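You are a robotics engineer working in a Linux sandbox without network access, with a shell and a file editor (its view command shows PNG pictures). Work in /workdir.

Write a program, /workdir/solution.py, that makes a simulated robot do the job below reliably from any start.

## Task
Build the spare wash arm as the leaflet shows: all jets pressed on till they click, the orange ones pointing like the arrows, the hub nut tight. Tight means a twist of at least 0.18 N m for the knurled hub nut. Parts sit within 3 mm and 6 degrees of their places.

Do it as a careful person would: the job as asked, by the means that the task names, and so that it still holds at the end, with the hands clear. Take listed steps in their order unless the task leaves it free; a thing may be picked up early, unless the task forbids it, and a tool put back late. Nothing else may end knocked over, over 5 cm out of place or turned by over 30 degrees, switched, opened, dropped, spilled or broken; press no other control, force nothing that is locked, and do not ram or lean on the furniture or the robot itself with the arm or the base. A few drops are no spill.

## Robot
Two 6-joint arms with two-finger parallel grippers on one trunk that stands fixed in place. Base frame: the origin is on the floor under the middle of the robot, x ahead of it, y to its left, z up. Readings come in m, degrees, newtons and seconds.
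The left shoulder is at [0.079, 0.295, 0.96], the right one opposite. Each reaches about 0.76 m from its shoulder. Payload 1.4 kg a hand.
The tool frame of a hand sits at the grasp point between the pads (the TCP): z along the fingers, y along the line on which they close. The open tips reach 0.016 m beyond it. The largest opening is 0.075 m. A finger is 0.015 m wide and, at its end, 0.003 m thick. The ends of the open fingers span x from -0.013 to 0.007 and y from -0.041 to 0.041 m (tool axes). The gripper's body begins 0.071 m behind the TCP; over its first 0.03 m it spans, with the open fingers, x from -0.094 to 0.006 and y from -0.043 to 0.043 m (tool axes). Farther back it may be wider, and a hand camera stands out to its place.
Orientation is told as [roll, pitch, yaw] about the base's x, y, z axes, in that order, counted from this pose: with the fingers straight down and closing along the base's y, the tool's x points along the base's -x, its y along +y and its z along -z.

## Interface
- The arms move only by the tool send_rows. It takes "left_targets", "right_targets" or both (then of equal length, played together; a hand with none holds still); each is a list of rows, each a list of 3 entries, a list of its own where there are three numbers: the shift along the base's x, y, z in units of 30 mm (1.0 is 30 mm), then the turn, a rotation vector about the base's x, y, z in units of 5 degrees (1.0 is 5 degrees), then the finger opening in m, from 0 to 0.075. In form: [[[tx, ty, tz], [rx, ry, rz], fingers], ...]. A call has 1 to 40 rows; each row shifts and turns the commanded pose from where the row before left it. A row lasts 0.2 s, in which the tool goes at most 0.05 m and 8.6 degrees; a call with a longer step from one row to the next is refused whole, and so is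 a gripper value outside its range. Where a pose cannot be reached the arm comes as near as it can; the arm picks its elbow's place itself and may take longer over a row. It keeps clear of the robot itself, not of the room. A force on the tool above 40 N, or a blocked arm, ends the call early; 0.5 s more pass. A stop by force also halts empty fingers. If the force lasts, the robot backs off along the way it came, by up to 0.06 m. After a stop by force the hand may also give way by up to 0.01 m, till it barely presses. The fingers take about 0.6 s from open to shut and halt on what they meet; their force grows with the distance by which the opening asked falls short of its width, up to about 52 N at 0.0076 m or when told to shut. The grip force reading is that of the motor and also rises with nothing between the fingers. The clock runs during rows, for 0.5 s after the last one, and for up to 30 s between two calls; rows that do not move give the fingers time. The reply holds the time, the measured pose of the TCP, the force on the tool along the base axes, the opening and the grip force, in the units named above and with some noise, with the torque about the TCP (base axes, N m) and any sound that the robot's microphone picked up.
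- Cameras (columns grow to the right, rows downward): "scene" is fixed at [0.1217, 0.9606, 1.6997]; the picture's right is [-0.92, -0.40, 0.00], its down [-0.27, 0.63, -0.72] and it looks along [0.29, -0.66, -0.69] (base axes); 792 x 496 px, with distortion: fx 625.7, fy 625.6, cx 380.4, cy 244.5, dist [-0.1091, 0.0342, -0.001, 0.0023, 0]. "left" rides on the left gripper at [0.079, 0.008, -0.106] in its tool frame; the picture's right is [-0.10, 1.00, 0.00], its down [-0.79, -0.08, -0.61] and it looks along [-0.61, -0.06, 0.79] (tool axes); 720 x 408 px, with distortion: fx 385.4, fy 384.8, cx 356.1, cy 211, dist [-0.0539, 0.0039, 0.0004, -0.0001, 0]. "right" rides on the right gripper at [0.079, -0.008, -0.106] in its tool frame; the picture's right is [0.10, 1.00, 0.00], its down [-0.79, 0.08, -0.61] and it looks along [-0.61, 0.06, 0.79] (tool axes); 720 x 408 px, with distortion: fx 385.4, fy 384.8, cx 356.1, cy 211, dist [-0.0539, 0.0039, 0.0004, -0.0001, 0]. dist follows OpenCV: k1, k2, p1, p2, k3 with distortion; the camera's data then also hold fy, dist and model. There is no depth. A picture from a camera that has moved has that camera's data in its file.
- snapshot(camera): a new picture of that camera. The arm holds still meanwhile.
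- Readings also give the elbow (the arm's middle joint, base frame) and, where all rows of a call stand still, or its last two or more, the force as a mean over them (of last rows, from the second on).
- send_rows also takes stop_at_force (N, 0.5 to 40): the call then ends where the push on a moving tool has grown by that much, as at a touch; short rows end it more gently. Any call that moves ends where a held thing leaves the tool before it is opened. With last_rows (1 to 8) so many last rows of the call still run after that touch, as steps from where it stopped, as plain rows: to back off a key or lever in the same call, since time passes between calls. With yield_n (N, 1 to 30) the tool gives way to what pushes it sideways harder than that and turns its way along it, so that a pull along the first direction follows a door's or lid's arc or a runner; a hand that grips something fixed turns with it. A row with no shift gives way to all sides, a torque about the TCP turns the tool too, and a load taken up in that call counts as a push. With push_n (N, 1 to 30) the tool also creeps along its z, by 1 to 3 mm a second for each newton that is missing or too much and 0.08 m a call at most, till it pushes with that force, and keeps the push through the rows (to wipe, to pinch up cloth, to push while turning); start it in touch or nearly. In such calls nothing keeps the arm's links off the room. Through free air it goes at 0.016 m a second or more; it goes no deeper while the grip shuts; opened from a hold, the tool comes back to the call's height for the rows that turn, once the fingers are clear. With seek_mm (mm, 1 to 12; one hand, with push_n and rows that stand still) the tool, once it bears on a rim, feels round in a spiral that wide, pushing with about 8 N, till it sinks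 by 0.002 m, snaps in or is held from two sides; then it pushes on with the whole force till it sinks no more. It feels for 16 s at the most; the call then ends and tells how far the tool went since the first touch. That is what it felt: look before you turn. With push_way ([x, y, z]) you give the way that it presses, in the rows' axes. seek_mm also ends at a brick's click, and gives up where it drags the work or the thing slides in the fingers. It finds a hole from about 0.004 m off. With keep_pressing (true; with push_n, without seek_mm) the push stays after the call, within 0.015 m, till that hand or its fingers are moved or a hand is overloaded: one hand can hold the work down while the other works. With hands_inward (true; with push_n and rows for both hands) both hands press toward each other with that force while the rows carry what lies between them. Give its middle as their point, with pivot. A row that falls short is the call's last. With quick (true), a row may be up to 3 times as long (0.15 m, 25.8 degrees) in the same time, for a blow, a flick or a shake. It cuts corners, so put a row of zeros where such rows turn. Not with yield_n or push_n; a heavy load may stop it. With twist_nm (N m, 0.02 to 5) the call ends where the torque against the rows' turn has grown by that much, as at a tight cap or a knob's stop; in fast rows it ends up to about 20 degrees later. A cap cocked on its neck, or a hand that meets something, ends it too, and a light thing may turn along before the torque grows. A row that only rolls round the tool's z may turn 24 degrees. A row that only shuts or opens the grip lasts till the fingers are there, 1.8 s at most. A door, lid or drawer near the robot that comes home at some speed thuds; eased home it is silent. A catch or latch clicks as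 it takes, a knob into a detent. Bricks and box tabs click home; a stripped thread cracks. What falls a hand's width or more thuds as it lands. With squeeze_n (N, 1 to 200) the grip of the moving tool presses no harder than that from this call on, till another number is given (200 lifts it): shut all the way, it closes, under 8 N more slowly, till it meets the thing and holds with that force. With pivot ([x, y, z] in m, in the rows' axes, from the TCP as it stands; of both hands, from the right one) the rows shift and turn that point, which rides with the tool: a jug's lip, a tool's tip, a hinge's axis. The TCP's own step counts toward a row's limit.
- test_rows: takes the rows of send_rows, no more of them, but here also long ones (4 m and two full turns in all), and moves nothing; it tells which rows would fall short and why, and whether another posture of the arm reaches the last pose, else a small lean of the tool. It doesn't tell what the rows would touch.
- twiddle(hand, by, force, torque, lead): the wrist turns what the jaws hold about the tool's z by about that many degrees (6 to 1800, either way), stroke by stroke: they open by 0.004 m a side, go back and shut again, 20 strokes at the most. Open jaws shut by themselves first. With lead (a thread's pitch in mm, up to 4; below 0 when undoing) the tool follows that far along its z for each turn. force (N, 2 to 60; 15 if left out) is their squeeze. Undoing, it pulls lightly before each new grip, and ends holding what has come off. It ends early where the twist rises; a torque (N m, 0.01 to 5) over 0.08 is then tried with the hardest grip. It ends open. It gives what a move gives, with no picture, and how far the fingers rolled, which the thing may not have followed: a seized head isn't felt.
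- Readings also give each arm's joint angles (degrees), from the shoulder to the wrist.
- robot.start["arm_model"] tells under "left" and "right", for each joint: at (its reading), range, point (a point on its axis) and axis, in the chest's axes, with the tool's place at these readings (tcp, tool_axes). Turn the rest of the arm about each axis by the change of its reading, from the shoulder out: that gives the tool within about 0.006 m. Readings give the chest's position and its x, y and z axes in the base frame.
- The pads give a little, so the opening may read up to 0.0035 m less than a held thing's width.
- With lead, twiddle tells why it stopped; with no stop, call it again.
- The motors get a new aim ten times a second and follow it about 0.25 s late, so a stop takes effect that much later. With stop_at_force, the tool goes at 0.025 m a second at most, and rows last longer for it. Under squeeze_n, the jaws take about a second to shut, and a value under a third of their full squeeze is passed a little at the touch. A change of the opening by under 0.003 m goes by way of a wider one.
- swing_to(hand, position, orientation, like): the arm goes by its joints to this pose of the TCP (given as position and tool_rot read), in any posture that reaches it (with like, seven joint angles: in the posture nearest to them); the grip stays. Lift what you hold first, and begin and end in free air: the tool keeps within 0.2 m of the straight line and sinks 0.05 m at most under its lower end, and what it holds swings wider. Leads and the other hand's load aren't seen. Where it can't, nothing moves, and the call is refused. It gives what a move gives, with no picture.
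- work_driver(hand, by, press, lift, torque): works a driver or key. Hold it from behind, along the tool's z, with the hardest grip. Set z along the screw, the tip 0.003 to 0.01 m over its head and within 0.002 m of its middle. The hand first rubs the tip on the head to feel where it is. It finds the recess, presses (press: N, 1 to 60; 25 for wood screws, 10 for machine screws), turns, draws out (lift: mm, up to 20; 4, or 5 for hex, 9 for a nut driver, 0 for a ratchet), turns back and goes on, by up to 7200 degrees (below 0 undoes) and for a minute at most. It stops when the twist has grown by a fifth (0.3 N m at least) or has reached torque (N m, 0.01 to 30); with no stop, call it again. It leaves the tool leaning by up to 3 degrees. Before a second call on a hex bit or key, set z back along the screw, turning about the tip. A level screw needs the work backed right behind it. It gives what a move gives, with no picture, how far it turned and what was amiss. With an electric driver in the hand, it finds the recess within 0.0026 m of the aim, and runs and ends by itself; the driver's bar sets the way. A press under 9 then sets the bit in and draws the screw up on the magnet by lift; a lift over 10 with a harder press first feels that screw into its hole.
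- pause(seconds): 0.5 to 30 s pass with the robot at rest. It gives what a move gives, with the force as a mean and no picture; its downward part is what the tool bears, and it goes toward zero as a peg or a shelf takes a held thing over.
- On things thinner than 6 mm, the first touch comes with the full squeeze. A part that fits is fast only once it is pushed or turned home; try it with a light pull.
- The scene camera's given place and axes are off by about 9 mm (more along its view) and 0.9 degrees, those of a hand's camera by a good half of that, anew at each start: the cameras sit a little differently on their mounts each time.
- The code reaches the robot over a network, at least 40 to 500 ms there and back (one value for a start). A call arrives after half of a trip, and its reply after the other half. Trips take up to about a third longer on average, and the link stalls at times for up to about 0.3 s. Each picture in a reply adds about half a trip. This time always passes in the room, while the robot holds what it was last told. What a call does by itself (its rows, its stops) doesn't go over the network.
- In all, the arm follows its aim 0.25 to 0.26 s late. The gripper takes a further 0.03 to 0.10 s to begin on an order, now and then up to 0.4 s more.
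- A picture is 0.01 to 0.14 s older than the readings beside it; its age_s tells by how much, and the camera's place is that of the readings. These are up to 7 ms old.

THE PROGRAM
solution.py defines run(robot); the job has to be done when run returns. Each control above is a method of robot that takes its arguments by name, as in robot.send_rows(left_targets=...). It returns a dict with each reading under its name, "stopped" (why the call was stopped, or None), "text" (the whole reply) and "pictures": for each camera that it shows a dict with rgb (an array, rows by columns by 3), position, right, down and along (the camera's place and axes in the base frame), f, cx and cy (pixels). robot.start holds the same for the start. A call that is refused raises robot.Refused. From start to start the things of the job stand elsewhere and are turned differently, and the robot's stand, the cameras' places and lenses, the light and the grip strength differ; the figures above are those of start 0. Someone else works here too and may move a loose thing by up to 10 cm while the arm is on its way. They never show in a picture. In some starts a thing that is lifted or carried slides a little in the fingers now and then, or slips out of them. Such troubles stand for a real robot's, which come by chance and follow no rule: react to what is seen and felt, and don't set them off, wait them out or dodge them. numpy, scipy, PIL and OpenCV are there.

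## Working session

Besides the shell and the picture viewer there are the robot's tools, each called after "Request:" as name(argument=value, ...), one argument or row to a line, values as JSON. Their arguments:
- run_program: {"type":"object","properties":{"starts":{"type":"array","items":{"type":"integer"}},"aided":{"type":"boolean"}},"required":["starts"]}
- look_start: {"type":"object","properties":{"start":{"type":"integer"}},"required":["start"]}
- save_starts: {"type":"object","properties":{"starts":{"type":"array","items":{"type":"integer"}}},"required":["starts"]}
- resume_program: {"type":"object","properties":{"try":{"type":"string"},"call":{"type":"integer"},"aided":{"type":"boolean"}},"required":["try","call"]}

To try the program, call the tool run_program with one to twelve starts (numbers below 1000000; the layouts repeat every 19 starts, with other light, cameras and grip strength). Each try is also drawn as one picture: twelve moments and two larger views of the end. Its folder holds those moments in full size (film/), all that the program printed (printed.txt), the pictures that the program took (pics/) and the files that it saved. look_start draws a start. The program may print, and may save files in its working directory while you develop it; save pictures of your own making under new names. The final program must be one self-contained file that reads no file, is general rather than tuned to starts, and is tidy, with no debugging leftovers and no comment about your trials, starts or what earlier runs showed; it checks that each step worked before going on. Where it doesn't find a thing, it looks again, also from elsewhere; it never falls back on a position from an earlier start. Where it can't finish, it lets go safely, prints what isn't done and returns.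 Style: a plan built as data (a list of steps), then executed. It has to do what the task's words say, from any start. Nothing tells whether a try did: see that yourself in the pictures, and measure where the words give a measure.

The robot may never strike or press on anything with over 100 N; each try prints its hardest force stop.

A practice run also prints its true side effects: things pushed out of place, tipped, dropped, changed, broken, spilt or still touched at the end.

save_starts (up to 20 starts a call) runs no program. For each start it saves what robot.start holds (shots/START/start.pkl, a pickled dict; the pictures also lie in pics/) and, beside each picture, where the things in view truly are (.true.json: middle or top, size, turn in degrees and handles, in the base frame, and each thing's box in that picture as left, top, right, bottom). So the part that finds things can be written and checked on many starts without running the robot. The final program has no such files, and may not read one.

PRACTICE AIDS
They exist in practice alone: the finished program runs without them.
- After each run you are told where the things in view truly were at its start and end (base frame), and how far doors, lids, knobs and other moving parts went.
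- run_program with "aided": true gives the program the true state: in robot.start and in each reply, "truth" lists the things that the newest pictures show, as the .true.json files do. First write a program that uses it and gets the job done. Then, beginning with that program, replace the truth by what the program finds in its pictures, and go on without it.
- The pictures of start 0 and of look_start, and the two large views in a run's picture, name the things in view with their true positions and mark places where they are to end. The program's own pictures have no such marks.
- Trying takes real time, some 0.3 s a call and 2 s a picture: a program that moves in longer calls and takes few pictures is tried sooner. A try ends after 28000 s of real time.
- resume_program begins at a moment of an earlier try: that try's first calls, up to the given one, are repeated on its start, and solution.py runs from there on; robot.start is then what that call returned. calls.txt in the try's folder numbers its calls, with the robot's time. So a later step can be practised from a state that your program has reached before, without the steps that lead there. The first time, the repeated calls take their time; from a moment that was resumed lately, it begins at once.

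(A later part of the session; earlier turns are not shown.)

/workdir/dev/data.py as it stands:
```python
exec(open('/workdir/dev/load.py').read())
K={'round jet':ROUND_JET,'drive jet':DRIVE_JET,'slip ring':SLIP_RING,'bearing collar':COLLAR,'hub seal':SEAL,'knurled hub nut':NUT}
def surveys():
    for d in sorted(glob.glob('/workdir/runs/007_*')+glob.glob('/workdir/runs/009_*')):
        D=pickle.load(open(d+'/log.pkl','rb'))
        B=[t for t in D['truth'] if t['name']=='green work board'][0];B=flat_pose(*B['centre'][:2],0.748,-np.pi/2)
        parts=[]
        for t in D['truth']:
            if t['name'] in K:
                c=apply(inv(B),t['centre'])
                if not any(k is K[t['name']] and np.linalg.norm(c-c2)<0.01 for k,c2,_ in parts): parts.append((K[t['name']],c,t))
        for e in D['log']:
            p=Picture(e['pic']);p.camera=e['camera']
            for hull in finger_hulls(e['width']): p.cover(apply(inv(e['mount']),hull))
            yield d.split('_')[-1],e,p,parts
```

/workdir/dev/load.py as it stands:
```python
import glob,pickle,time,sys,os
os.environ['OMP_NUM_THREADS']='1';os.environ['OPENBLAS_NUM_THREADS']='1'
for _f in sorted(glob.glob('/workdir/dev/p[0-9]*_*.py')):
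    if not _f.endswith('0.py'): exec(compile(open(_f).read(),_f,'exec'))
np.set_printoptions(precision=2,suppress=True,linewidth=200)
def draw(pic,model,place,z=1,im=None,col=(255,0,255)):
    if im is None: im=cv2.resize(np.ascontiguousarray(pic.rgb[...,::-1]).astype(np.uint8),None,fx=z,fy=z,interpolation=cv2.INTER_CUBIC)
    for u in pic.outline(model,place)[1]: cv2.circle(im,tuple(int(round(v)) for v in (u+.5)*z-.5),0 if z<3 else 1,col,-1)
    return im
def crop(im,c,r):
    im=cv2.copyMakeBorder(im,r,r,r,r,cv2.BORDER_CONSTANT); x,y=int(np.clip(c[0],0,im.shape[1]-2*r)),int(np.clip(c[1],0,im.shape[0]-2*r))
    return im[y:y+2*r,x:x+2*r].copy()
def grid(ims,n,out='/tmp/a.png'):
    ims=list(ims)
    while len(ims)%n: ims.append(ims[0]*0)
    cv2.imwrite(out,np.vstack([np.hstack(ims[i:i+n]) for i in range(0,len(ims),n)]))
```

```bash
cd /workdir/dev; cat p6_hand.py p6a_parts.py
```

```text
# ---------------------------------------------------------------- moving a hand and looking with it

class Trouble(Exception):
    """A step did not work this time."""


def between(start, end, shares):
    """Poses along the straight way from one pose to another."""
    turn = rot_vector(start[:3, :3].T @ end[:3, :3])
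    return [pose(start[:3, 3] + share * (end[:3, 3] - start[:3, 3]), start[:3, :3] @ rot(share * turn)) for share in shares]


def row_count(start, end, stride, degrees=6.0):
    step = gap(start, end)
    return int(max(np.linalg.norm(step[:3]) / stride, np.degrees(np.linalg.norm(step[3:])) / degrees)) + 1


# A held part: its kind, its place in the tool's axes as last seen, and that place as it was grasped.
Load = namedtuple("Load", "kind place grasped")


class Hand:
    """One arm. Its joints stay behind their command by their friction, so each is led by that much."""

    SLACK = np.radians([0.25, 0.82, 0.41, 0.36, 0.36, 0.36])
    SCATTER = np.radians([0.12, 0.18, 0.24, 0.2, 0.13, 0.15])
    LEAST_STEP = np.radians(0.25)

    def __init__(self, robot, side, belief):
        self.robot, self.side, self.belief, self.linkage = robot, side, belief, belief.linkages[side]
        self.sign = 1 if side == "left" else -1
        self.aim, self.opening, self.snaps = self.linkage.tool, WIDEST, 0
        self.told_mount = inv(self.linkage.tool) @ Picture(robot.start["pictures"][side]).told
        self.mount, self.load, self.parked = self.told_mount, None, False
        self.take(robot.start)

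    @property
    def joints(self):
        return self.belief.joints[self.side]

    @property
    def tool(self):
        return self.belief.tool(self.side)[0]

    @property
    def push(self):
        """The force with which the hand presses down."""
        return self.reply[self.side + "_ft_force"][2]

    @property
    def twist(self):
        """The torque with which the hand turns clockwise, as seen from above."""
        return self.reply[self.side + "_wrist_torque"][2]

    def joints_for(self, tools):
        return self.belief.true_joints(self.side, tools) - self.belief.offsets(self.side)

    def listen(self, reply):
        heard = " ".join(line for line in reply["text"].splitlines() if line.startswith("heard"))
        self.snaps += "snap" in heard or "click" in heard
        return reply

    def take(self, reply):
        self.reply, self.width = self.listen(reply), reply[self.side + "_grip_width"]
        self.belief.moved(self.side, self.linkage.inverse(read_pose(reply, self.side)))
        return reply

    def send(self, aims, **options):
        """Plays commanded poses as rows; tells whether they ran to their end."""
        rows, before, whole = [], self.aim, True
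        for aim in aims:
            count = row_count(before, aim, 0.048, 8.3)
            shift, turn = aim[:3, 3] - before[:3, 3], np.degrees(rot_vector(aim[:3, :3] @ before[:3, :3].T))
            rows += [[(shift / 0.03 / count).tolist(), (turn / 5 / count).tolist(), float(self.opening)]] * count
            before = aim
        while rows and whole:
            reply = self.take(self.robot.send_rows(**{self.side + "_targets": rows[:40]}, **options))
            rows, whole = rows[40:], not reply["stopped"] and "short by" not in reply["text"]
        self.aim, self.parked = before if whole else read_pose(self.reply, self.side), False
        if self.load and self.width < self.load.kind.radius:
            name, self.load = self.load.kind.name, None
            raise Trouble(f"the {name} slipped out of the fingers")
        return whole

    def lead(self, path, free=True):
        """Takes the joints through these readings; in free air, corrects the remembered command by where they come to rest."""
        aims, at = [], self.joints
        for joints in path:
            way = np.sign(joints - at) * (np.abs(joints - at) > np.radians(0.04))
            if not aims:
                aims.append(at + self.SLACK * way)
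            aims.append(joints + self.SLACK * way)
            at = np.where(way == 0, at, joints)
        if not self.send([self.linkage.forward(aim)[0] for aim in aims + aims[-1:]]):
            raise Trouble("the arm was stopped on its way")
        if free:
            miss = (path[-1] - self.joints) * np.abs(way)
            share = np.clip(np.abs(miss).max() / np.radians(2), 0.3, 1)
            self.aim = self.linkage.forward(aims[-1] - share * miss)[0]

    def follow(self, tools, free=True):
        self.lead(self.belief.readings_for(self.side, tools), free)

    def line(self, goal, stride=0.012, free=True):
        start = self.tool
        count = row_count(start, goal, stride, 5.0) + 1
        self.follow(between(start, goal, np.arange(1, count + 1) / count), free)

    def trim(self, goal, point, weights, free=True):
        """Moves a point of the tool toward its goal with only those joints that gain more than they scatter."""
        tool = self.tool
        scale = np.diag(weights) @ np.kron(np.eye(2), tool[:3, :3]) @ carry_spread(pose(point))
        error, slopes = scale @ gap(tool, goal), scale @ self.linkage.forward(self.joints)[1]
        options = []
        for choice in range(1, 64):
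            moving = np.flatnonzero([choice >> j & 1 for j in range(6)])
            some = slopes[:, moving]
            step = np.linalg.solve(some.T @ some + 2e-4 * np.eye(len(moving)), some.T @ error)
            step = np.sign(step) * np.maximum(np.abs(step), self.LEAST_STEP)
            options.append((np.sum((error - some @ step) ** 2) + np.sum((some * self.SCATTER[moving]) ** 2), moving, step))
        _, moving, step = min(options, key=lambda option: option[0])
        joints = self.joints.copy()
        joints[moving] += step - np.sign(step) * np.radians(0.08)
        self.lead([joints], free)

    def lean_on(self, depth):
        """Sets the command deeper, straight down; the soft joints make a push of that."""
        down = read_pose(self.reply, self.side)[:3, :3] @ self.tool[2, :3] * -depth
        count = int(abs(depth) / 0.006) + 1
        self.send([shifted(self.aim, down * min(row / count, 1)) for row in range(1, count + 3)])

    def roll(self, degrees, per_row, **options):
        """Turns the last joint alone, clockwise as seen from above; tells whether it turned all the way."""
        count = int(abs(degrees) / per_row) + 1
        return self.send([self.aim @ flat_pose(0, 0, 0, np.radians(degrees) * min(row / count, 1)) for row in range(1, count + 2)], **options)

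    def relax(self):
        """Takes all force off."""
        self.send(between(self.aim, read_pose(self.reply, self.side), (0.5, 1, 1)))

    def grip(self, opening):
        self.opening = opening
        self.send([self.aim] * 3)

    def picture(self):
        """A new picture."""
        picture = Picture(self.listen(self.robot.snapshot(camera=self.side))["pictures"][self.side])
        self.belief.moved(self.side, self.linkage.inverse(picture.told @ inv(self.told_mount)))
        return picture

    def find_fingers(self):
        """Measures where the camera truly sits on the hand, by the outline of the fingers."""
        expected = inv(self.told_mount)
        carry = carry_spread(expected)
        return seek_outline(self.picture(), lambda eye: finger_edges(self.width), expected, carry @ spread(0.005, 0.35) @ carry.T)

    def find_load(self, picture):
        """Measures how the held part sits in the fingers; tells whether it was made out."""
        kind, _, grasped = self.load
        carry = carry_spread(pose(-UP * kind.height / 2)) @ np.kron(np.eye(2), grasped[:3, :3].T)
        spin = spread(0, (0, 0, 5 if kind is DRIVE_JET else 0))
        fits = [seek_outline(picture, partial(part_edges, kind), inv(self.mount) @ grasped, carry @ doubt @ carry.T + spin)
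                for doubt in (spread((0.001, 0.0005, 0.001), (1, 1.5, 1)), spread((0.003, 0.0006, 0.003), (2, 9, 2)))]
        fit = fits[1] if fits[1].support > fits[0].support + 0.08 else fits[0]
        if fit.support > 0.4:
            self.load = Load(kind, self.mount @ fit.place, grasped)
        return fit.support > 0.4


# ---------------------------------------------------------------- finding loose parts

# The ranges of log(red / green), log(blue / green) and log(green) within which a colour may be a part's.
SHADES = {
    "blue": ((-2, -0.15), (0.17, 2), (0, 6)), "orange": ((0.15, 1.4), (-3, -0.5), (3.3, 6)),
    "red": ((0.55, 3), (-0.75, 0.3), (0, 6)), "yellow": ((-0.15, 0.25), (-3, -0.48), (4.3, 6)),
    "white": ((-0.15, 0.12), (-0.16, 0.15), (4.95, 6)), "black": ((-0.3, 0.22), (-0.17, 0.3), (0, 5.15)),
}
CELL = 0.0025

Sighting = namedtuple("Sighting", "kind stance place score")


def has_shade(colours, tone):
    red, green, blue = np.moveaxis(np.log(np.maximum(colours, 0) + 4), -1, 0)
    return np.all([(low < value) & (value < high) for value, (low, high) in zip((red - green, blue - green, green), SHADES[tone])], axis=0)


def blobs(view, kind):
    """The places in a top view that stand out on nearly all sides like a kind of part, the clearest first."""
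    colours, shown, points = view
    radii = np.hypot(*np.mgrid[-14:15, -14:15]) * CELL

    def mean_over(inner, outer):
        kernel = ((radii >= inner) & (radii <= outer)).astype(np.float32)
        total, share = (cv2.filter2D(layer.astype(np.float32), -1, kernel / kernel.sum(), borderType=cv2.BORDER_CONSTANT)
                        for layer in (colours * shown[..., None], shown))
        return total / np.maximum(share, 0.01)[..., None], share

    mix = TONE_MIX[TONE_NAMES.index(kind.tone)]
    inside, share = mean_over(kind.bore + 0.001 if kind.bore else 0, kind.radius - 0.001)
    patch, patch_share = mean_over(0, 0.004)
    tone = np.where(patch_share > 0.5, patch @ mix, np.nan)
    around = np.sort([np.roll(tone, np.rint(step[:2] / CELL).astype(int), (0, 1)) for step in circle(kind.radius + 0.012, 12)[0]], axis=0)
    counted = np.maximum(np.sum(np.isfinite(around), axis=0) - 3, 0)
    standing_out = inside @ mix - np.take_along_axis(around, counted[None], axis=0)[0] > (12 if kind is not COLLAR else 4)
    likely = standing_out & has_shade(inside, kind.tone) & (share > 0.7)
    contrast = ((inside - mean_over(kind.radius + 0.002, kind.radius + 0.008)[0]) @ mix * likely).astype(np.float32)
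    peaks = (contrast > 6) & (contrast == cv2.dilate(contrast, (radii < kind.radius + 0.008).astype(np.uint8)))
    return points[peaks][np.argsort(-contrast[peaks])]


@lru_cache(maxsize=None)
def stances(kind):
    """The ways that a part may lie: a name, how likely it is, its doubt in degrees, and the turns to try."""
    ways = np.radians(np.arange(0, 360, 30))
    spins = turns(UP, ways if kind is DRIVE_JET else [0])
    free = 12 if kind is DRIVE_JET else 0.1
    leans = [rot(0.42 * np.array([np.cos(way), np.sin(way), 0])) for way in ways[::2]]
    result = [("flat", 1.0, (0.3, 0.3, free), list(spins)), ("leaning", 0.95, (10, 10, free), [a @ b for a in leans for b in spins])]
    if not kind.bore:
        rolls = turns(UP, np.radians([75, 180, -75] if kind is DRIVE_JET else [0]))
        result += [("lying", 0.9, (12, 8 if kind is DRIVE_JET else 1, free),
                    [a @ rot((0, np.pi / 2, 0)) @ b for a in turns(UP, ways) for b in rolls]),
                   ("upturned", 0.87, (0.3, 0.3, free), [rot((np.pi, 0, 0)) @ spin for spin in spins])]
    return result


def half_height(kind, matrix):
    return kind.radius * np.sin(lean_of(matrix)) + kind.height / 2 * abs(matrix[2, 2])


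def middle_of(kind, place):
    return apply(place, UP * kind.height / 2)


def looks_right(picture, kind, place):
    """How well the colours agree with a part at a place (in the camera's axes), from 0 to 1."""
    def colours_on(radius, height):
        pixels = picture.project(apply(place, circle(radius, 16)[0] + UP * height))
        pixels = pixels[picture.shows(pixels)]
        return picture.colours(pixels) if len(pixels) >= 9 else np.zeros((1, 3))

    rise = unit(inv(place)[:3, 3] - UP * kind.height / 2)[2]
    end = kind.height * (rise > 0)
    if kind.bore:
        face = has_shade(colours_on((kind.radius + kind.bore) / 2, end), kind.tone).mean()
        return float(face > 0.6)
    if has_shade(colours_on(0.006, kind.height / 2), kind.tone).mean() < 0.35:
        return 0.0
    socket = np.median(colours_on(0.0038, end).max(axis=1)) < 0.62 * np.median(colours_on(0.0075, end).max(axis=1))
    return 0.97 if abs(rise) < 0.3 else 1.0 if socket == (rise < 0) else 0.8


def rests_right(kind, stance, place, height_at):
    """How well the ground bears a part that lies so, from 0 to 1."""
    middle = middle_of(kind, place)
    under = height_at(middle + circle(kind.radius * (1.1 if stance == "leaning" else 0.7), 12)[0])
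    if stance == "leaning":
        return 1.0 if np.ptp(under) > 0.003 and lean_of(place) > 0.12 else 0.75
    level = middle[2] - half_height(kind, place)
    return 1.0 if under.max() < level + 0.003 and height_at(middle, 0.003) > level - 0.003 else 0.75


def make_out(picture, kind, point, height_at):
    """How a part lies that is seen toward a point; None if there is none."""
    eye, view, model = picture.camera[:3, 3], inv(picture.camera), partial(part_edges, kind)
    pixels_per_metre = picture.focal[0] / apply(view, point)[2]
    levels = np.unique(height_at(point + circle(kind.radius + 0.01, 12)[0]))
    best = Sighting(kind, None, None, 0.0)
    for stance, liking, turn_doubt, matrices in stances(kind):
        if best.score > (0.86 if len(levels) > 1 else 0.6 if stance == "leaning" else 0.72):
            continue
        for level in levels[:1] if stance == "leaning" else levels:
            middles = [eye + (point - eye) * (level + half_height(kind, matrix) - eye[2]) / (point[2] - eye[2]) for matrix in matrices]
            guesses = [view @ pose(middle - matrix[:, 2] * kind.height / 2, matrix) for middle, matrix in zip(middles, matrices)]
            slid = slide_outline(picture, model, guesses, 0.011 * pixels_per_metre, 1 if pixels_per_metre < 1700 else 2)
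            for start, guess in slid[:4 if stance == "lying" else 2]:
                axes = np.kron(np.eye(2), (picture.camera @ guess)[:3, :3].T)
                covariance = axes @ spread((0.008, 0.008, 0.003 if stance == "leaning" else 0.0007), 0) @ axes.T
                fit = fit_outline(picture, model, start, guess, covariance + spread(0, turn_doubt), (5, 3, 2, 2))
                place, seen = picture.camera @ fit.place, fit.count / len(model(inv(fit.place)[:3, 3]))
                score = liking * fit.support * min(0.3 + seen, 1) / (1 + (fit.strain / 5) ** 4)
                if score > best.score:
                    score *= looks_right(picture, kind, fit.place) * rests_right(kind, stance, place, height_at)
                    best = max(best, Sighting(kind, stance, place, score), key=lambda sighting: sighting.score)
    return best if best.score > 0.5 else None
```

```bash
cd /workdir/dev; cat p7_bench.py p8_ways.py
```

```text
# ---------------------------------------------------------------- finding the board and the wash arm

def top_view(picture, plane, xs, ys):
    """The colours on a grid in a plane, where they are in view, and each cell's place."""
    points = apply(plane, np.stack(np.meshgrid(xs, ys, 0, indexing="ij"), axis=-1)[:, :, 0])
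    seen = apply(inv(picture.camera), points.reshape(-1, 3))
    pixels = picture.project(seen)
    shown = picture.shows(pixels) & (seen[:, 2] > 0.05)
    return picture.colours(pixels.reshape(points.shape[:2] + (2,))), shown.reshape(points.shape[:2]), points


def match_shape(likeness, points, corners):
    """The place and yaw at which a flat shape covers the most of a top view's likeness."""
    cell = points[1, 0, 0] - points[0, 0, 0]
    half, found = int(np.linalg.norm(corners, axis=1).max() / cell) + 1, []
    for yaw in np.radians(np.arange(-180, 0, 3)):
        shape = np.zeros((2 * half + 1,) * 2, np.float32)
        turned = corners @ rot((0, 0, yaw))[:2, :2].T / cell + half
        cv2.fillConvexPoly(shape, np.rint(turned[:, ::-1]).astype(np.int32), 1)
        cover = cv2.filter2D(likeness.astype(np.float32), -1, shape, borderType=cv2.BORDER_CONSTANT) / shape.sum()
        _, score, _, (column, row) = cv2.minMaxLoc(cover)
        found.append((score, *points[row, column, :2], yaw))
    return max(found)


class Bench:
    """What is known of the things on the table."""

    def __init__(self, robot):
        self.belief = Belief({side: Linkage(robot.start, side) for side in ("left", "right")})
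        self.hands = [Hand(robot, side, self.belief) for side in ("left", "right")]
        self.belief.mean[Belief.SLOTS["board"][2]] = TABLE_HEIGHT
        self.belief.loosen("board", 0, 0, height=0.02)
        self.found, self.arrow_votes, self.mounted, self.loose = set(), 0.0, [], []

    @property
    def board(self):
        return self.belief.thing("board")[0]

    @property
    def wash(self):
        return self.belief.thing("wash")[0]

    @property
    def sense(self):
        return 1 if self.arrow_votes >= 0 else -1

    def model(self, name):
        return board_edges if name == "board" else partial(wash_edges, sense=self.sense, mounted=self.mounted)

    def fit(self, hand, picture, name):
        expected, slopes = self.belief.expect(hand.side, hand.mount, name)
        return seek_outline(picture, self.model(name), expected, slopes @ self.belief.covariance @ slopes.T + spread(0.0003, 0.05))

    def accept(self, hand, picture, name, fit):
        self.belief.learn(hand.side, hand.mount, name, fit)
        picture.camera = hand.tool @ hand.mount
        picture.made_out.add(name)

    def follow_up(self, hand, picture, name):
        """Learns from the board or the wash arm, if the picture shows it about where it should be."""
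        fit = self.fit(hand, picture, name)
        if fit.support > 0.7 and fit.count > 25:
            self.accept(hand, picture, name, fit)
        return name in picture.made_out

    def search(self, hand, picture, name):
        """Looks all over a picture for the board or the wash arm."""
        plane = pose(UP * (self.board[2, 3] + (DECK / 2 if name == "wash" else 0)))
        colours, shown, points = top_view(picture, plane, np.arange(0.15, 1.0, 0.005), np.arange(-0.65, 0.65, 0.005))
        red, green, blue = np.moveaxis(colours + 4, -1, 0)
        greenness = 2 * green / (red + blue)
        if name == "board":
            likeness, corners = np.where((greenness > 1.12) & (green > red), 1, -0.4), BOARD_CORNERS
        else:
            on_board = np.all(np.abs(apply(inv(self.board), points)[..., :2]) < BOARD_HALF, axis=-1)
            likeness, corners = np.where((greenness < 1.12) & (blue > 0.8 * red), on_board, -1), WASH_CORNERS
        score, x, y, yaw = match_shape(likeness * shown, points, corners)
        kept = self.belief.mean.copy(), self.belief.covariance.copy()
        self.belief.loosen(name, 0.02, 3)
        fits = []
        for way in (yaw, yaw + np.pi)[:2 if self.mounted else 1]:
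            self.belief.put(name, x, y, way)
            fits.append((self.fit(hand, picture, name), way))
        fit, way = max(fits, key=lambda item: item[0].support)
        if score > 0.15 and fit.support > 0.75 and fit.count > 90:
            self.belief.put(name, x, y, way)
            self.accept(hand, picture, name, fit)
            self.found.add(name)
        else:
            self.belief.mean, self.belief.covariance = kept

    def height_at(self, points, margin=0.0):
        """The height of the table, the board or the wash arm's deck under some points."""
        along, across = np.abs(apply(inv(self.wash), points)[..., :2]).T
        on_deck = (along < 0.2 + margin) & (across < blade_width(along) + margin)
        return np.where(on_deck, self.board[2, 3] + DECK, ground(self.board, points, margin))

    def parts(self, kind=None):
        """The loose parts, with their places in the base's axes."""
        return [part._replace(place=self.board @ part.place) for part in self.loose if kind in (None, part.kind)]

    def forget(self, part):
        """Drops the loose parts that are noted where this one lies."""
        middle = middle_of(part.kind, inv(self.board) @ part.place)
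        self.loose = [other for other in self.loose if np.linalg.norm((middle_of(other.kind, other.place) - middle)[:2]) >
                      0.7 * (part.kind.radius + other.kind.radius)]

    def note(self, part):
        """Notes a loose part, in place of the least sure of its kind where there would be too many."""
        self.forget(part)
        same = [other for other in self.loose if other.kind is part.kind]
        if same and len(same) >= self.wanted(part.kind):
            weakest = min(same, key=lambda other: other.score)
            if part.score < min(weakest.score, 0.7):
                return
            self.loose = [other for other in self.loose if other is not weakest]
        self.loose.append(part._replace(place=inv(self.board) @ part.place))

    def wanted(self, kind):
        return STOCK[kind] - sum(other is kind for other, _ in self.mounted)

    def take_stock(self, picture, on_deck=False):
        """Brings the list of loose parts up to date with a picture."""
        for hull in wash_hulls(self.mounted)[int(on_deck):]:
            picture.cover(apply(inv(picture.camera) @ self.wash, hull), 1)
        eye, plane = picture.camera[:3, 3], shifted(self.board, UP * 0.008)
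        colours, shown, points = top_view(picture, plane, np.arange(-0.55, 0.55, CELL), np.arange(-0.25, 0.22, CELL))
        shown &= unit(eye - points)[..., 2] > 0.6
        if not shown.any():
            return
        window = np.ix_(*(np.convolve(shown.any(axis=axis), np.ones(19), "same") > 0 for axis in (1, 0)))

        def apart(part, point):
            middle = middle_of(part.kind, part.place)
            return np.linalg.norm(eye + (middle - eye) * (point[2] - eye[2]) / (middle[2] - eye[2]) - point)

        def in_plain_view(part):
            pixels = picture.project(apply(inv(picture.camera) @ part.place, part_hull(part.kind)))
            return picture.shows(pixels, 12).all() and unit(eye - part.place[:3, 3])[2] > 0.7

        for kind in filter(self.wanted, STOCK):
            spots = blobs((colours[window], shown[window], points[window]), kind)[:STOCK[kind] + 2]
            for part in filter(in_plain_view, self.parts(kind)):
                if not any(apart(part, spot) < 0.012 for spot in spots):
                    self.forget(part)
            for spot in spots:
                near = [part for part in self.parts() if apart(part, spot) < (0.008 if part.kind is kind else part.kind.radius + 0.005)]
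                surest = max([part.score for part in near], default=0)
                if surest < 0.72 and not any(part.kind.bore and not kind.bore for part in near):
                    sighting = make_out(picture, kind, spot, self.height_at)
                    if sighting and sighting.score > surest:
                        self.note(sighting)

    def read_arrows(self, picture):
        """Adds up on which side the arrows' heads show."""
        for x in (-ARROW_X, ARROW_X):
            wings = [(x + across, -np.sign(x) * sense * 0.0032, DECK) for sense in (1, -1) for across in (-0.0048, 0.0048)]
            pixels = picture.project(apply(inv(picture.camera) @ self.wash, wings))
            if picture.shows(pixels).all():
                self.arrow_votes += picture.colours(pixels) @ TONES["orange"] @ (1, 1, -1, -1)

    def look(self, hand):
        """Takes a picture and learns from the held part, the board and the wash arm in it."""
        picture = hand.picture()
        for hull in finger_hulls(hand.width):
            picture.cover(apply(inv(hand.mount), hull))
        picture.camera, picture.made_out = hand.tool @ hand.mount, set()
        if hand.load:
            if hand.find_load(picture):
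                picture.made_out.add("load")
            picture.cover(apply(inv(hand.mount) @ hand.load.place, part_hull(hand.load.kind)))
        self.belief.loosen("wash", 0.0002, 0.06)
        for name in ("board", "wash"):
            if name in self.found:
                self.follow_up(hand, picture, name)
            elif name == "board" or "board" in self.found:
                self.search(hand, picture, name)
        if "wash" in picture.made_out:
            self.read_arrows(picture)
        return picture

    def watch(self, hand):
        """Looks where the wash arm must show."""
        picture = self.look(hand)
        if "wash" not in picture.made_out:
            self.belief.loosen("wash", 0.008, 3)
            if not self.follow_up(hand, picture, "wash"):
                self.found.discard("wash")
                raise Trouble("the wash arm is not where it was")
        return picture

    def inspect(self, picture, kind, seat):
        """The step from a seat to the part that is seen on it; None if there is none."""
        expected = inv(picture.camera) @ self.wash @ seat
        if kind.bore:
            stem = [circle(HUB_RADIUS + 0.001, 12)[0] + UP * z for z in (kind.height, max(HUB_TOP - seat[2, 3], kind.height))]
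            picture.cover(apply(expected, np.vstack(stem)))
        doubt = spread((0.0008, 0.0008, 0.004), (1, 1, 8 if kind is DRIVE_JET else 0.1))
        fit = seek_outline(picture, partial(part_edges, kind), expected, doubt)
        return gap(expected, fit.place) if fit.support > 0.45 and fit.strain < 4 and looks_right(picture, kind, fit.place) else None


# ---------------------------------------------------------------- room to move

YAWS, TILTS = np.radians(np.arange(0, 360, 10)), np.radians(np.arange(-30, 55, 5))
AXES = tool_axes(YAWS[:, None], TILTS[None, :])


def poses(matrices, positions):
    result = np.zeros(np.broadcast_shapes(np.shape(matrices)[:-2], np.shape(positions)[:-1]) + (4, 4))
    result[..., :3, :3], result[..., :3, 3], result[..., 3, 3] = matrices, positions, 1
    return result


def hand_points(openings, load=None):
    """Balls that cover a hand and its load, as rows of a middle (in the tool's axes) and a radius; a set for each opening."""
    lines = [np.linspace(a, b, 3)[:2] for line in (FINGER_OUTER, FINGER_PAD, FINGER_BACK) for a, b in zip(line, line[1:])]
    finger = np.vstack(lines + [FINGER_OUTER[-1], FINGER_BACK[-1]])
    fingers = np.vstack([finger_points(finger, side, 0) for side in (-1, 1)])
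    body = [(x, y, z, 0.01) for x in (-0.094, -0.06, -0.027, 0.006) for y in (-0.043, 0, 0.043) for z in (-0.071, -0.1)]
    camera = [(0.079, 0, -0.106, 0.032), (0.04, 0, -0.115, 0.02)]
    held = apply(load.place, part_hull(load.kind)[::2]) if load else np.empty((0, 3))
    balls = np.vstack([np.c_[fingers, 0.06 * (TIP - fingers[:, 2])], body, camera, np.c_[held, np.zeros(len(held))]])
    parting = np.zeros_like(balls)
    parting[:len(fingers), 1] = np.sign(fingers[:, 1]) / 2
    return balls + np.reshape(openings, (-1, 1, 1)) * parting


def part_posts(kind, place):
    """Upright posts that cover a part, as rows of x, y, radius and the height of the top."""
    middle = middle_of(kind, place)
    posts = [(*middle[:2], kind.radius + 0.003 * np.sin(lean_of(place)), middle[2] + half_height(kind, place))]
    if kind is DRIVE_JET:
        nozzle = apply(place, (0.0155, 0, 0.0115))
        posts.append((*nozzle[:2], 0.0065, nozzle[2] + 0.005))
    return posts


def wash_posts(wash, mounted):
    along = np.linspace(-0.187, 0.187, 23)
    posts = [(x, blade_width(x), DECK) for x in along] + [(0, HUB_RADIUS, HUB_TOP)]
    posts += [(x, PEG_RADIUS, PEG_TOP) for x in INNER_PEGS + OUTER_PEGS]
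    posts = [(*apply(wash, (x, 0, 0))[:2], radius, wash[2, 3] + top) for x, radius, top in posts]
    return posts + [post for kind, seat in mounted for post in part_posts(kind, wash @ seat)]


class Room:
    """The board, the table and what stands on them, as things to keep clear of."""

    def __init__(self, board, posts):
        self.board, self.posts = board, np.array(posts).reshape(-1, 4)

    def clearance(self, tools, balls):
        """For each tool pose, how far the balls stay from the ground, and how far from everything else."""
        points = balls[..., :3] @ np.swapaxes(tools[:, :3, :3], 1, 2) + tools[:, None, :3, 3]
        radii = balls[0, :, 3]
        floor = (points[..., 2] - ground(self.board, points, 0.002) - radii).min(axis=1)
        local = apply(inv(self.board), points)
        rest = (np.minimum(BOARD_HALF[1] + 0.02 - local[..., 1], BOARD_HALF[0] + 0.3 - np.abs(local[..., 0])) - radii).min(axis=1)
        for x, y, radius, top in self.posts:
            near = np.flatnonzero(np.hypot(tools[:, 0, 3] - x, tools[:, 1, 3] - y) < 0.2)
            if len(near):
                beside = np.hypot(points[near, :, 0] - x, points[near, :, 1] - y) - radius
                rest[near] = np.minimum(rest[near], (np.maximum(beside, points[near, :, 2] - top + 0.004) - radii).min(axis=1))
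        return floor, rest


def room_on(bench, but=None, wash=None):
    """The room that the bench leaves; one loose part may be left out, and the wash arm be thought elsewhere."""
    posts = wash_posts(bench.wash if wash is None else wash, bench.mounted) if "wash" in bench.found else []
    for part in bench.parts():
        if but is None or np.linalg.norm(part.place[:3, 3] - but.place[:3, 3]) > 0.012:
            posts += part_posts(part.kind, part.place)
    if "wash" not in bench.found:
        posts += [(*apply(bench.board, (x, 0, 0))[:2], 0.19, bench.board[2, 3] + HUB_TOP) for x in (-0.1, 0, 0.1)]
    return Room(bench.board, posts)


def shortfall(hand, tools):
    """How far these tool poses are from lying well within the arm's reach, in radians of its joints."""
    wrist = np.linalg.norm((tools[..., :3, 3] - 0.25 * tools[..., :3, 2] - hand.linkage.foot)[..., :2], axis=-1)
    return np.maximum(np.maximum(0.07 - hand.linkage.room(hand.joints_for(tools)), 3 * (0.17 - wrist)), 0)


def raised(hand, tool, height):
    """A pose over another one, drawn in toward the shoulder as far as the reach demands."""
    inward = unit((hand.linkage.foot - tool[:3, 3]) * (1, 1, 0))
    options = poses(tool[:3, :3], tool[:3, 3] + UP * max(height - tool[2, 3], 0) + np.outer(np.arange(0, 0.12, 0.005), inward))
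    return options[np.argmin(shortfall(hand, options))]


def swing(hand, start, end):
    """Poses along the way that takes the joints evenly from one pose to another."""
    first, last = hand.belief.true_joints(hand.side, np.array([start, end]))
    count = max(row_count(start, end, 0.03), int(np.degrees(np.abs(last - first).max()) / 6) + 1) + 1
    shares = np.arange(1, count + 1) / count
    shares = 0.6 * shares + 0.4 * (1 - np.cos(np.pi * shares)) / 2
    return [hand.belief.tool_at(hand.side, first + share * (last - first)) for share in shares]


def route(hand, room, goal):
    """The lowest way to a pose that keeps clear of everything."""
    start, balls = hand.tool, hand_points(max(hand.width, hand.opening), hand.load)

    def clearance(tools):
        return np.minimum(*room.clearance(np.array(tools), balls)).min()

    direct = swing(hand, start, goal)
    if clearance(direct) > np.clip(clearance([start, goal]) - 0.002, 0.01, 0.02):
        return direct
    for height in room.board[2, 3] + np.array([0.05, 0.07, 0.09, 0.11, 0.14, 0.18]):
        over_start, over_goal = raised(hand, start, height), raised(hand, goal, height)
        across = [over_start] + swing(hand, over_start, over_goal)
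        if clearance(across) > 0.02:
            break
    up, down = row_count(start, over_start, 0.02), row_count(over_goal, goal, 0.015)
    return between(start, over_start, np.arange(1, up) / up) + across + between(over_goal, goal, np.arange(1, down + 1) / down)


def view_pose(hand, point, distance, lowest):
    """A reachable pose from which the camera sees a point, as steeply as may be, in the part of its picture that is free."""
    sight = hand.mount[:3, :3] @ unit(np.array([0, -0.3, 1]))
    tools = poses(AXES, point - AXES @ (hand.mount[:3, 3] + distance * sight)).reshape(-1, 4, 4)
    slant = np.arccos(-tools[:, 2, :3] @ sight)
    turn = np.abs(wrap(np.arctan2(-tools[:, 0, 1], tools[:, 1, 1]) - np.arctan2(*(point - hand.linkage.foot)[1::-1]) / 2))
    cost = 30 * shortfall(hand, tools) + 100 * np.maximum(lowest - tools[:, 2, 3], 0) + np.maximum(slant, 0.2) + 0.4 * turn
    return raised(hand, tools[np.argmin(cost)], lowest)
```

```bash
cd /workdir/dev; cat p8a_choices.py p9a_main.py harness.py t22.py
```

```text
# ---------------------------------------------------------------- choosing grasps, resting spots and the wash arm's station

NEVER = 1000.0
STANDOFF = 0.07

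# Tool poses, finger openings and costs, for each of YAWS (counted from the part's heading) and each of TILTS.
Grasps = namedtuple("Grasps", "tools openings cost")
# A grasp that was chosen, and the tool's axes and the spot at which the part is to be let go.
Move = namedtuple("Move", "cost hand tool opening end_axes spot", defaults=(None,))


def heading_of(place):
    """The way that a part's top points if it leans, else the way of its own x."""
    return np.arctan2(place[1, 2], place[0, 2]) if abs(place[2, 2]) < 0.99 else yaw_of(place)


def tool_yaw(axes):
    return np.arctan2(-axes[0, 1], axes[1, 1])


def grasp_poses(kind, middles, axes, upright=True):
    """The tool poses with these axes that hold a part low between the fingertips."""
    sine = -axes[..., 2, 0]
    across = 0.006 * sine - 0.001
    corner = np.maximum((FINGER_PAD[0, 0] - across) * sine, (FINGER_PAD[1, 0] - across) * sine)
    rise = (0.0008 if kind.bore else 0.004) + corner - (kind.height / 2 if upright else kind.radius)
    return poses(axes, middles + rise[..., None] * UP - across[..., None] * axes[..., 0] - TIP * axes[..., 2])


def backed_off(tools):
    return poses(tools[..., :3, :3], tools[..., :3, 3] - STANDOFF * tools[..., :3, 2])


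def reach_cost(hand, tools):
    joints = hand.joints_for(tools)
    cramped = np.maximum(1 - hand.linkage.room(joints) / 0.25, 0)
    return NEVER * (shortfall(hand, tools) > 0) + 3 * cramped ** 2 + 4 * tools[..., 2, 0] ** 2 + 0.3 * joints[..., 5] ** 2


def grasp_table(hand, room, kind, place, hover=0.025):
    """All ways to hold a part at a place."""
    tools = grasp_poses(kind, middle_of(kind, place), turns(UP, heading_of(place)) @ AXES, abs(place[2, 2]) > 0.7)
    hull = apply(place, part_hull(kind)) - tools[..., None, :3, 3]
    openings = np.minimum(2 * np.abs(hull @ tools[..., :3, 1:2]).max(axis=(-1, -2)) + 0.014, WIDEST)
    skew = np.abs(tools[..., :3, 1] @ place[:3, 2])
    cost = reach_cost(hand, tools) + 8 * skew + NEVER * (skew > 0.4)
    for other in (backed_off(tools), poses(tools[..., :3, :3], tools[..., :3, 3] + UP * hover)):
        cost += NEVER * (shortfall(hand, other) > 0.02)
    some = cost < NEVER
    if some.any():
        floor, rest = room.clearance(tools[some], hand_points(openings[some]))
        floor = np.minimum(floor, room.clearance(tools[some], hand_points(2 * kind.radius))[0])
        lift = np.maximum(0.0005 - floor, 0)
        tools[some, 2, 3] += lift
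        cost[some] += 4 * np.maximum(1 - rest / 0.012, 0) ** 2 + NEVER * (rest < 0.002)
        cost[some] += 10 * lift / kind.height + NEVER * (lift > 0.55 * kind.height)
    return Grasps(tools, openings, cost)


def best_of(costs):
    return np.unravel_index(np.argmin(costs), costs.shape)


def seat_table(hand, room, kind, seat):
    """For each way of holding a part, the cost of bringing it to a seat, and the tool's axes there."""
    tools, _, cost = grasp_table(hand, room, kind, seat, hover=0.07 if kind.bore else 0.04)
    axes = tools[..., :3, :3]
    if kind is DRIVE_JET:
        return cost + NEVER * (np.abs(np.sin(YAWS)) > 0.1)[:, None], axes
    each = cost.argmin(axis=0), np.arange(len(TILTS))
    return np.broadcast_to(cost[each], cost.shape), np.broadcast_to(axes[each], axes.shape)


def direct_move(bench, part, seat):
    """The best way to take a part straight to its seat."""
    room, moves = room_on(bench, but=part), []
    for hand in bench.hands:
        tools, openings, cost = grasp_table(hand, room, part.kind, part.place)
        seat_cost, axes = seat_table(hand, room, part.kind, seat)
        cost = cost + seat_cost + NEVER * (part.stance != "flat") + 0.5 * hand.parked
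        best = best_of(cost)
        moves.append(Move(cost[best], hand, tools[best], openings[best], axes[best]))
    return min(moves, key=lambda move: move.cost)


def free_spots(room, kind, reserved=()):
    """Level spots on the board or the table with room for a part, and what speaks against each."""
    radius = 0.02 if kind is DRIVE_JET else kind.radius
    across = np.arange(radius + 0.012 - BOARD_HALF[1], 0.12, 0.02)
    local = np.stack(np.meshgrid(np.arange(-0.42, 0.43, 0.02), across, 0), axis=-1).reshape(-1, 3)
    spots = apply(room.board, local)
    spots[:, 2] = ground(room.board, spots)
    level = ground(room.board, spots, radius + 0.025) == ground(room.board, spots, -radius - 0.01)
    posts = np.vstack([room.posts, np.reshape(reserved, (-1, 4))])
    space = (np.linalg.norm(spots[:, None, :2] - posts[:, :2], axis=-1) - posts[:, 2]).min(axis=1) - radius
    cost = 4 * np.maximum(1 - space / 0.04, 0) ** 2 + 30 * np.maximum(-0.12 - local[:, 1], 0) + 0.5 * (np.abs(local[:, 0]) > BOARD_HALF[0])
    return spots[level & (space > 0.015)], cost[level & (space > 0.015)]


def spot_table(hand, kind, spots):
    """The cost of holding a part at each spot, for each of YAWS and TILTS."""
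    cost = np.full((len(spots),) + AXES.shape[:2], NEVER)
    near = np.linalg.norm((spots - hand.linkage.foot)[:, :2], axis=1) < 0.6
    tools = grasp_poses(kind, spots[near, None, None] + UP * kind.height / 2, AXES)
    cost[near] = reach_cost(hand, tools) + NEVER * (shortfall(hand, backed_off(tools)) > 0.02) + NEVER * (TILTS > 0.62)
    return cost


def onward_costs(spot_tables, held_costs):
    """For each spot and each heading of a part there, the least cost of what is next done with it."""
    return np.min([(np.roll(table, -turn, axis=1) + costs[turn]).min(axis=2)
                   for table, costs in zip(spot_tables, held_costs) for turn in range(len(YAWS))], axis=0)


def rest_pose(kind, held, axes, spot):
    """The tool pose with these axes that brings a held part down on a spot."""
    place = pose(matrix=axes) @ held
    return pose(spot + UP * half_height(kind, place) - middle_of(kind, place), axes)


def is_clear(hand, room, tool, opening):
    floor, rest = room.clearance(tool[None], hand_points(opening))
    return floor[0] > -0.003 and rest[0] > 0.006 and shortfall(hand, tool) < 0.02


def relay_move(bench, part, seat, reserved=()):
    """The best way to set a part down elsewhere: upright if it can be, and so that it goes on to its seat from there."""
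    kind, room = part.kind, room_on(bench, but=part)
    spots, spot_cost = free_spots(room, kind, reserved)
    tables = [spot_table(hand, kind, spots) for hand in bench.hands]
    detour = 25 + 30 * np.linalg.norm(spots - seat[:3, 3], axis=1)[:, None]
    when_upright = np.minimum(onward_costs(tables, [seat_table(hand, Room(room.board, []), kind, seat)[0] for hand in bench.hands]), detour)
    rightable = ((np.cos(YAWS) < -0.999)[:, None] & (TILTS > 0.5)) | ((np.cos(YAWS) > 0.999)[:, None] & (TILTS < -0.5))
    when_lying = 45 + np.minimum(onward_costs(tables, [NEVER * ~rightable] * 2), detour)
    yaws, options = np.arange(len(YAWS)), []
    for hand, table in zip(bench.hands, tables):
        grasps = grasp_table(hand, room, kind, part.place)
        pinch = 4.0 * (np.abs(grasps.tools[..., :3, 1] @ part.place[:3, 0]) > 0.25) * (kind is DRIVE_JET)
        leans = np.arccos(np.clip((part.place[:3, 2] @ grasps.tools[..., :3, :3]) @ AXES[0, :, 2].T, -1, 1))
        for ending, onward in ((6 * leans + NEVER * (leans > 0.62), when_upright), (NEVER * (np.abs(leans - np.pi / 2) > 0.5), when_lying)):
            holding = (grasps.cost + pinch)[..., None] + ending
            for yaw in np.flatnonzero(holding.min(axis=(1, 2)) < NEVER):
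                cost = table + holding[yaw].min(axis=0) + (onward[:, yaws - yaw] + spot_cost[:, None])[..., None]
                cost += (3 * np.linalg.norm(spots - part.place[:3, 3], axis=1) + 0.5 * hand.parked)[:, None, None]
                flat = cost.reshape(len(spots), -1)
                for spot in np.argsort(flat.min(axis=1))[:12]:
                    end = best_of(cost[spot])
                    start = yaw, holding[yaw, :, end[1]].argmin()
                    options.append(Move(cost[spot][end], hand, grasps.tools[start], grasps.openings[start], AXES[end], spots[spot]))
    for move in sorted(options, key=lambda move: move.cost):
        if move.cost < NEVER and is_clear(move.hand, room, rest_pose(kind, inv(move.tool) @ part.place, move.end_axes, move.spot), move.opening):
            return move
    raise Trouble(f"the {kind.name} cannot be reached")


def nearest_rest(bench, hand):
    """The tool's axes and the spot for setting a held part down close by."""
    kind, held, _ = hand.load
    room = room_on(bench)
    spots, spot_cost = free_spots(room, kind)
    leans = np.arccos(np.clip(AXES[0, :, 2] @ held[:3, 2], -1, 1))
    cost = spot_table(hand, kind, spots) + 10 * leans + np.abs(wrap(YAWS - tool_yaw(hand.tool)))[:, None]
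    cost += (spot_cost + 10 * np.linalg.norm(spots - hand.tool[:3, 3], axis=1))[:, None, None]
    options = [(AXES[best_of(cost[spot])], spots[spot]) for spot in np.argsort(cost.min(axis=(1, 2)))]
    return next((option for option in options if is_clear(hand, room, rest_pose(kind, held, *option), hand.width + 0.014)), options[0])


def span(hand, tilt, height):
    """How far from its shoulder a hand works at a height, with the fingers leaned by tilt."""
    distances = np.arange(0.4, 0.75, 0.002)
    tools = poses(tool_axes(0, tilt), hand.linkage.foot * (1, 1, 0) + np.outer(distances, (1, 0, 0)) + UP * height)
    return distances[shortfall(hand, tools) == 0].max(initial=0.4)


def within_reach(bench, washes, points, tilt, margin):
    """For each place of the wash arm, whether all these points of it are in some hand's reach."""
    places = np.asarray(points) @ np.swapaxes(washes[:, :3, :3], 1, 2) + washes[:, None, :3, 3]
    near = [np.linalg.norm((places - hand.linkage.foot)[..., :2], axis=-1) < span(hand, tilt, places[0, 0, 2]) - margin for hand in bench.hands]
    return np.any(near, axis=0).all(axis=1)


def blockers(bench, station):
    """The loose parts in the wash arm's way to a station."""
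    way, found = between(bench.wash, station, np.linspace(0, 1, 8)), []
    for part in bench.parts():
        posts = np.array(part_posts(part.kind, part.place))
        along, across = np.abs([apply(inv(wash), posts[:, :3])[:, :2] for wash in way]).T
        space = (np.maximum(across - blade_width(np.minimum(along, 0.2)), along - 0.2) - posts[:, 2:3]).min(axis=0)
        if space.min() < min(0.014, space[0] - 0.002):
            found.append(part)
    return found


def best_station(bench, points, tilt):
    """A place for the wash arm, along the board, with these points in reach and little in the way."""
    yaw = yaw_of(bench.wash) - wrap(2 * (yaw_of(bench.wash) - yaw_of(bench.board))) / 2
    local = np.stack(np.meshgrid(np.arange(-0.13, 0.131, 0.01), np.arange(-0.14, 0.1, 0.005), 0), axis=-1).reshape(-1, 3)
    stations = poses(rot((0, 0, yaw)), apply(bench.board, local))
    stations = stations[within_reach(bench, stations, points, tilt, 0.015)]
    if not len(stations):
        raise Trouble("no place on the board is near enough")
    cost = 10 * np.linalg.norm(stations[:, :3, 3] - bench.wash[:3, 3], axis=1)
    cost += 15 * np.maximum(np.abs(apply(inv(bench.board), stations[:, :3, 3])[:, 0]) - 0.075, 0)
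    return stations[np.argmin(cost + [len(blockers(bench, station)) for station in stations])]


# ---------------------------------------------------------------- the plan

Step = namedtuple("Step", "name action arguments", defaults=((),))
TRIES = 8


def make_plan(bench):
    """The leaflet's steps in their order, with what has to come before them."""
    plan = [Step(f"look round with the {hand.side} hand", survey, (hand,)) for hand in bench.hands]
    plan.append(Step("bring the pegs within reach", reach_pegs))
    for kind, pegs in ((ROUND_JET, INNER_PEGS), (DRIVE_JET, OUTER_PEGS)):
        plan += [Step(f"press on {kind.name} {number}", fit_part, (kind, along, DECK)) for number, along in enumerate(pegs, 1)]
    plan.append(Step("bring the hub within reach", reach_hub))
    height = DECK
    for kind in (SLIP_RING, COLLAR, SEAL, NUT):
        plan.append(Step(f"put on the {kind.name}", fit_part, (kind, 0.0, height)))
        height += kind.height
    plan.append(Step("tighten the hub nut", tighten, (height - NUT.height,)))
    plan.append(Step("take the hands away", clear_hands))
    return plan


def attempt(robot, action, *arguments):
    """Tells whether an action went through."""
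    try:
        action(*arguments)
    except (Trouble, robot.Refused) as trouble:
        print(f"  {trouble}")
        return False
    return True


def carry_out(robot, bench, step):
    for _ in range(TRIES):
        if attempt(robot, step.action, bench, *step.arguments):
            return True
        any(attempt(robot, recover, bench) for _ in range(3))
    return False


def run(robot):
    bench = Bench(robot)
    plan = make_plan(bench)
    for number, step in enumerate(plan):
        print(step.name)
        if not carry_out(robot, bench, step):
            attempt(robot, clear_hands, bench)
            print("Not done: " + "; ".join(step.name for step in plan[number:]))
            return
    print("The wash arm is built.")
exec(open('/workdir/dev/load.py').read())
import traceback
_run=run;LOG=open('log.txt','w');G={}
def log(*a): print(*a,file=LOG,flush=True)
class Spy:
    def __init__(s,robot): s.robot=robot;s.start=robot.start;s.Refused=robot.Refused;s.T=[];s.n=0;s.pics=0;s.t=0
    def __getattr__(s,name):
        f=getattr(s.robot,name)
        def g(**k):
            r=f(**k);s.n+=1;s.t=r.get('time_s',s.t)
            if name=='snapshot': s.T=r.get('truth') or [];s.pics+=1
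            ex=[l for l in r['text'].split('\n') if l and not l.startswith(('left_','right_','chest','time_s','truth')) and 'joints allow' not in l]
            if ex and name!='snapshot': log('      >',s.n,' | '.join(ex)[:300])
            return r
        return g
MM=np.r_[[1e3]*3,[57.3]*3]
def overlay(tag):
    b,h,p=G['bench'],G.get('hand'),G.get('pic')
    if p is None: return
    c=p.clear.copy();p.clear[:]=1;im=draw(p,b.model('wash'),inv(p.camera)@b.wash,2);draw(p,board_edges,inv(p.camera)@b.board,2,im)
    for q in b.parts(): draw(p,partial(part_edges,q.kind),inv(p.camera)@q.place,2,im,(255,255,0))
    if G.get('load'): draw(p,partial(part_edges,G['load'].kind),inv(h.mount)@G['load'].place,2,im,(0,255,0))
    p.clear=c;cv2.imwrite(f'o{G["spy"].n:04d}_{tag}.jpg',im)
def wrapf(owner,name,before=None,after=None):
    f=owner[name] if isinstance(owner,dict) else getattr(owner,name)
    def g(*a,**k):
        before and before(*a,**k);r=f(*a,**k);after and after(r,*a,**k);return r
    owner.__setitem__(name,g) if isinstance(owner,dict) else setattr(owner,name,g)
_g=globals()
def pp(part): return f'{part.kind.name} {part.stance} {part.score:.2f} {part.place[:3,3]*1e3} h{np.degrees(heading_of(part.place)):.0f}'
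def ax(a): return f'y{np.degrees(tool_yaw(a)):.0f} t{np.degrees(np.arcsin(-a[2,0])):.0f}'
def tr(kind,near=None):
    T=G['spy'].T;W=[t for t in T if 'wash arm' in t['name']];out=[]
    for t in T:
        if W and kind.name.split()[-1] in t['name'] and kind.name.split()[0] in t['name']:
            c=apply(inv(flat_pose(*W[0]['centre'][:2],0.748,np.radians(W[0]['yaw']))),t['centre'])
            if abs(c[1])<0.02 and abs(c[0])<0.2: out.append(f"{(c*1e3).round()} y{t['yaw']-W[0]['yaw']:.0f} T{t['tilt']}")
    return out
wrapf(Bench,'look',after=lambda r,b,h:G.update(pic=r,hand=h,load=h.load))
wrapf(Bench,'fit',after=lambda r,b,h,p,n:r.support<0.75 and r.count>25 and log('      fit',G['spy'].n,n,round(r.support,2),r.count,round(r.strain,1)))
wrapf(Bench,'inspect',after=lambda r,b,p,k,s:log('    inspect',G['spy'].n,k.name,None if r is None else r*MM,round(s[2,3]*1e3,1),tr(k)))
wrapf(_g,'pick',lambda b,m,p:log('  pick',G['spy'].n,m.hand.side,pp(p),f'cost {m.cost:.1f}',ax(m.tool),'->',ax(m.end_axes),m.spot is not None and m.spot*1e3),lambda r,b,m,p:log('    width',m.hand.width))
wrapf(_g,'settle',after=lambda r,*a,**k:r>0.0016 and log('    settle',round(r*1e3,1)))
wrapf(_g,'slide_wash',lambda b,s:log('  slide',G['spy'].n,b.wash[:3,3]*1e3,'->',s[:3,3]*1e3),lambda r,b,s:log('    now',gap(s,b.wash)*MM))
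wrapf(_g,'look_at',lambda b,h,p,*a:log('    look_at',h.side,p*1e3))
wrapf(Fitting,'line_up',after=lambda r,f:log('    lined',G['spy'].n,f.offset()*MM,'inhand',gap(f.hand.load.grasped,f.hand.load.place)*MM))
wrapf(Fitting,'press',after=lambda r,f,*a:log('    pressed',r,(f.hand.tool@f.hand.load.place-f.bench.wash@f.seat)[:3,3]*1e3,ax(f.hand.tool),round(f.offset()[5]*57.3,1),'F',f.hand.push))
wrapf(_g,'wind_up',after=lambda r,*a:log('    wind',r))
_attempt=attempt
def attempt(robot,action,*a):
    try: action(*a)
    except (Trouble,robot.Refused) as e:
        log('  TROUBLE',G['spy'].n,e);print(G['spy'].n,e);overlay('trouble');return False
    return True
wrapf(_g,'carry_out',lambda r,b,s:(G.update(bench=b),log(f'{s.name} [{G["spy"].n} calls {G["spy"].t:.0f}s cpu {time.process_time():.0f}]')),lambda r,ro,b,s:'look' in s.name and log(*[pp(p) for p in b.parts()],sep='\n'))
def run(robot):
    G['spy']=spy=Spy(robot);bench=Bench(spy);t0=time.time()
    for step in make_plan(bench):
        if not carry_out(spy,bench,step): print('NOT DONE',step.name);break
    print('end',spy.n,'calls',spy.pics,'pics',round(time.time()-t0),'s real',round(time.process_time()),'cpu; votes',round(bench.arrow_votes))
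exec(open('/workdir/dev/data.py').read())
import itertools
class R:
    def __init__(s,n): s.start=pickle.load(open(f'/workdir/shots/{n}/start.pkl','rb'))
for name,g in itertools.groupby(surveys(),key=lambda a:a[0]):
    if len(sys.argv)>1 and name not in sys.argv[1:]: continue
    b=Bench(R(int(name[5:])%19));b.found={'board','wash'}
    for _,e,p,parts in g:
        for n in('board','wash'): b.belief.put(n,e[n][0,3],e[n][1,3],yaw_of(e[n]))
        b.belief.mean[56]=e['board'][2,3];b.take_stock(p)
    ax=lambda a:f'y{np.degrees(tool_yaw(a)):.0f}t{np.degrees(np.arcsin(-a[2,0])):.0f}'
    t0=time.time();out=[]
    def need(points,tilt,spare):
        if within_reach(b,b.wash[None],points,tilt+spare,0.006)[0]: return
        st=best_station(b,points,tilt);out.append(f'SLIDE {b.wash[:2,3]*1e3}->{st[:2,3]*1e3}')
        for part in blockers(b,st):
            lane=[post for wash in between(b.wash,st,np.linspace(0,1,6)) for post in wash_posts(wash,[])]
            along = 0 if part.kind.bore else 0.12 * np.sign(apply(inv(st), part.place[:3, 3])[0])
            rel(part,st@seat_for(b,part.kind,along,DECK),lane)
        b.belief.put('wash',st[0,3],st[1,3],yaw_of(st))
    def rel(part,seat,lane=()):
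        m=relay_move(b,part,seat,lane);P=rest_pose(part.kind,inv(m.tool)@part.place,m.end_axes,m.spot)@inv(m.tool)@part.place
        out.append(f'(relay {part.kind.name[:5]} {part.stance[:3]} {m.hand.side[0]} {m.cost:.0f} {ax(m.tool)}>{ax(m.end_axes)} lean{np.degrees(lean_of(P)):.0f})');b.forget(part)
        b.note(Sighting(part.kind,'flat',flat_pose(*m.spot,yaw_of(P)),.9) if lean_of(P)<0.7 else Sighting(part.kind,'lying',P,.9))
    try:
      for s in make_plan(b):
        if s.action is reach_pegs: need([(a,0,0.05) for a in INNER_PEGS+OUTER_PEGS],np.radians(20),np.radians(5))
        if s.action is reach_hub: need([(0,0,0.09)],0,0)
        if s.action is fit_part:
            k=s.arguments[0];seat=seat_for(b,*s.arguments)
            for i in range(4):
                part=min(b.parts(k),key=lambda part: apply(inv(b.wash), part.place[:3, 3])[0]);m=direct_move(b,part,b.wash@seat)
                if m.cost<NEVER: break
                rel(part,b.wash@seat)
            out.append(f'{k.name[:3]}{m.hand.side[0].upper()}{m.cost:.0f}t{np.degrees(np.arcsin(-m.tool[2,0])):.0f}');b.forget(part);b.mounted.append((k,seat))
    except Trouble as e: out.append('TROUBLE '+str(e))
    print(name,round(time.time()-t0),' '.join(out))
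```

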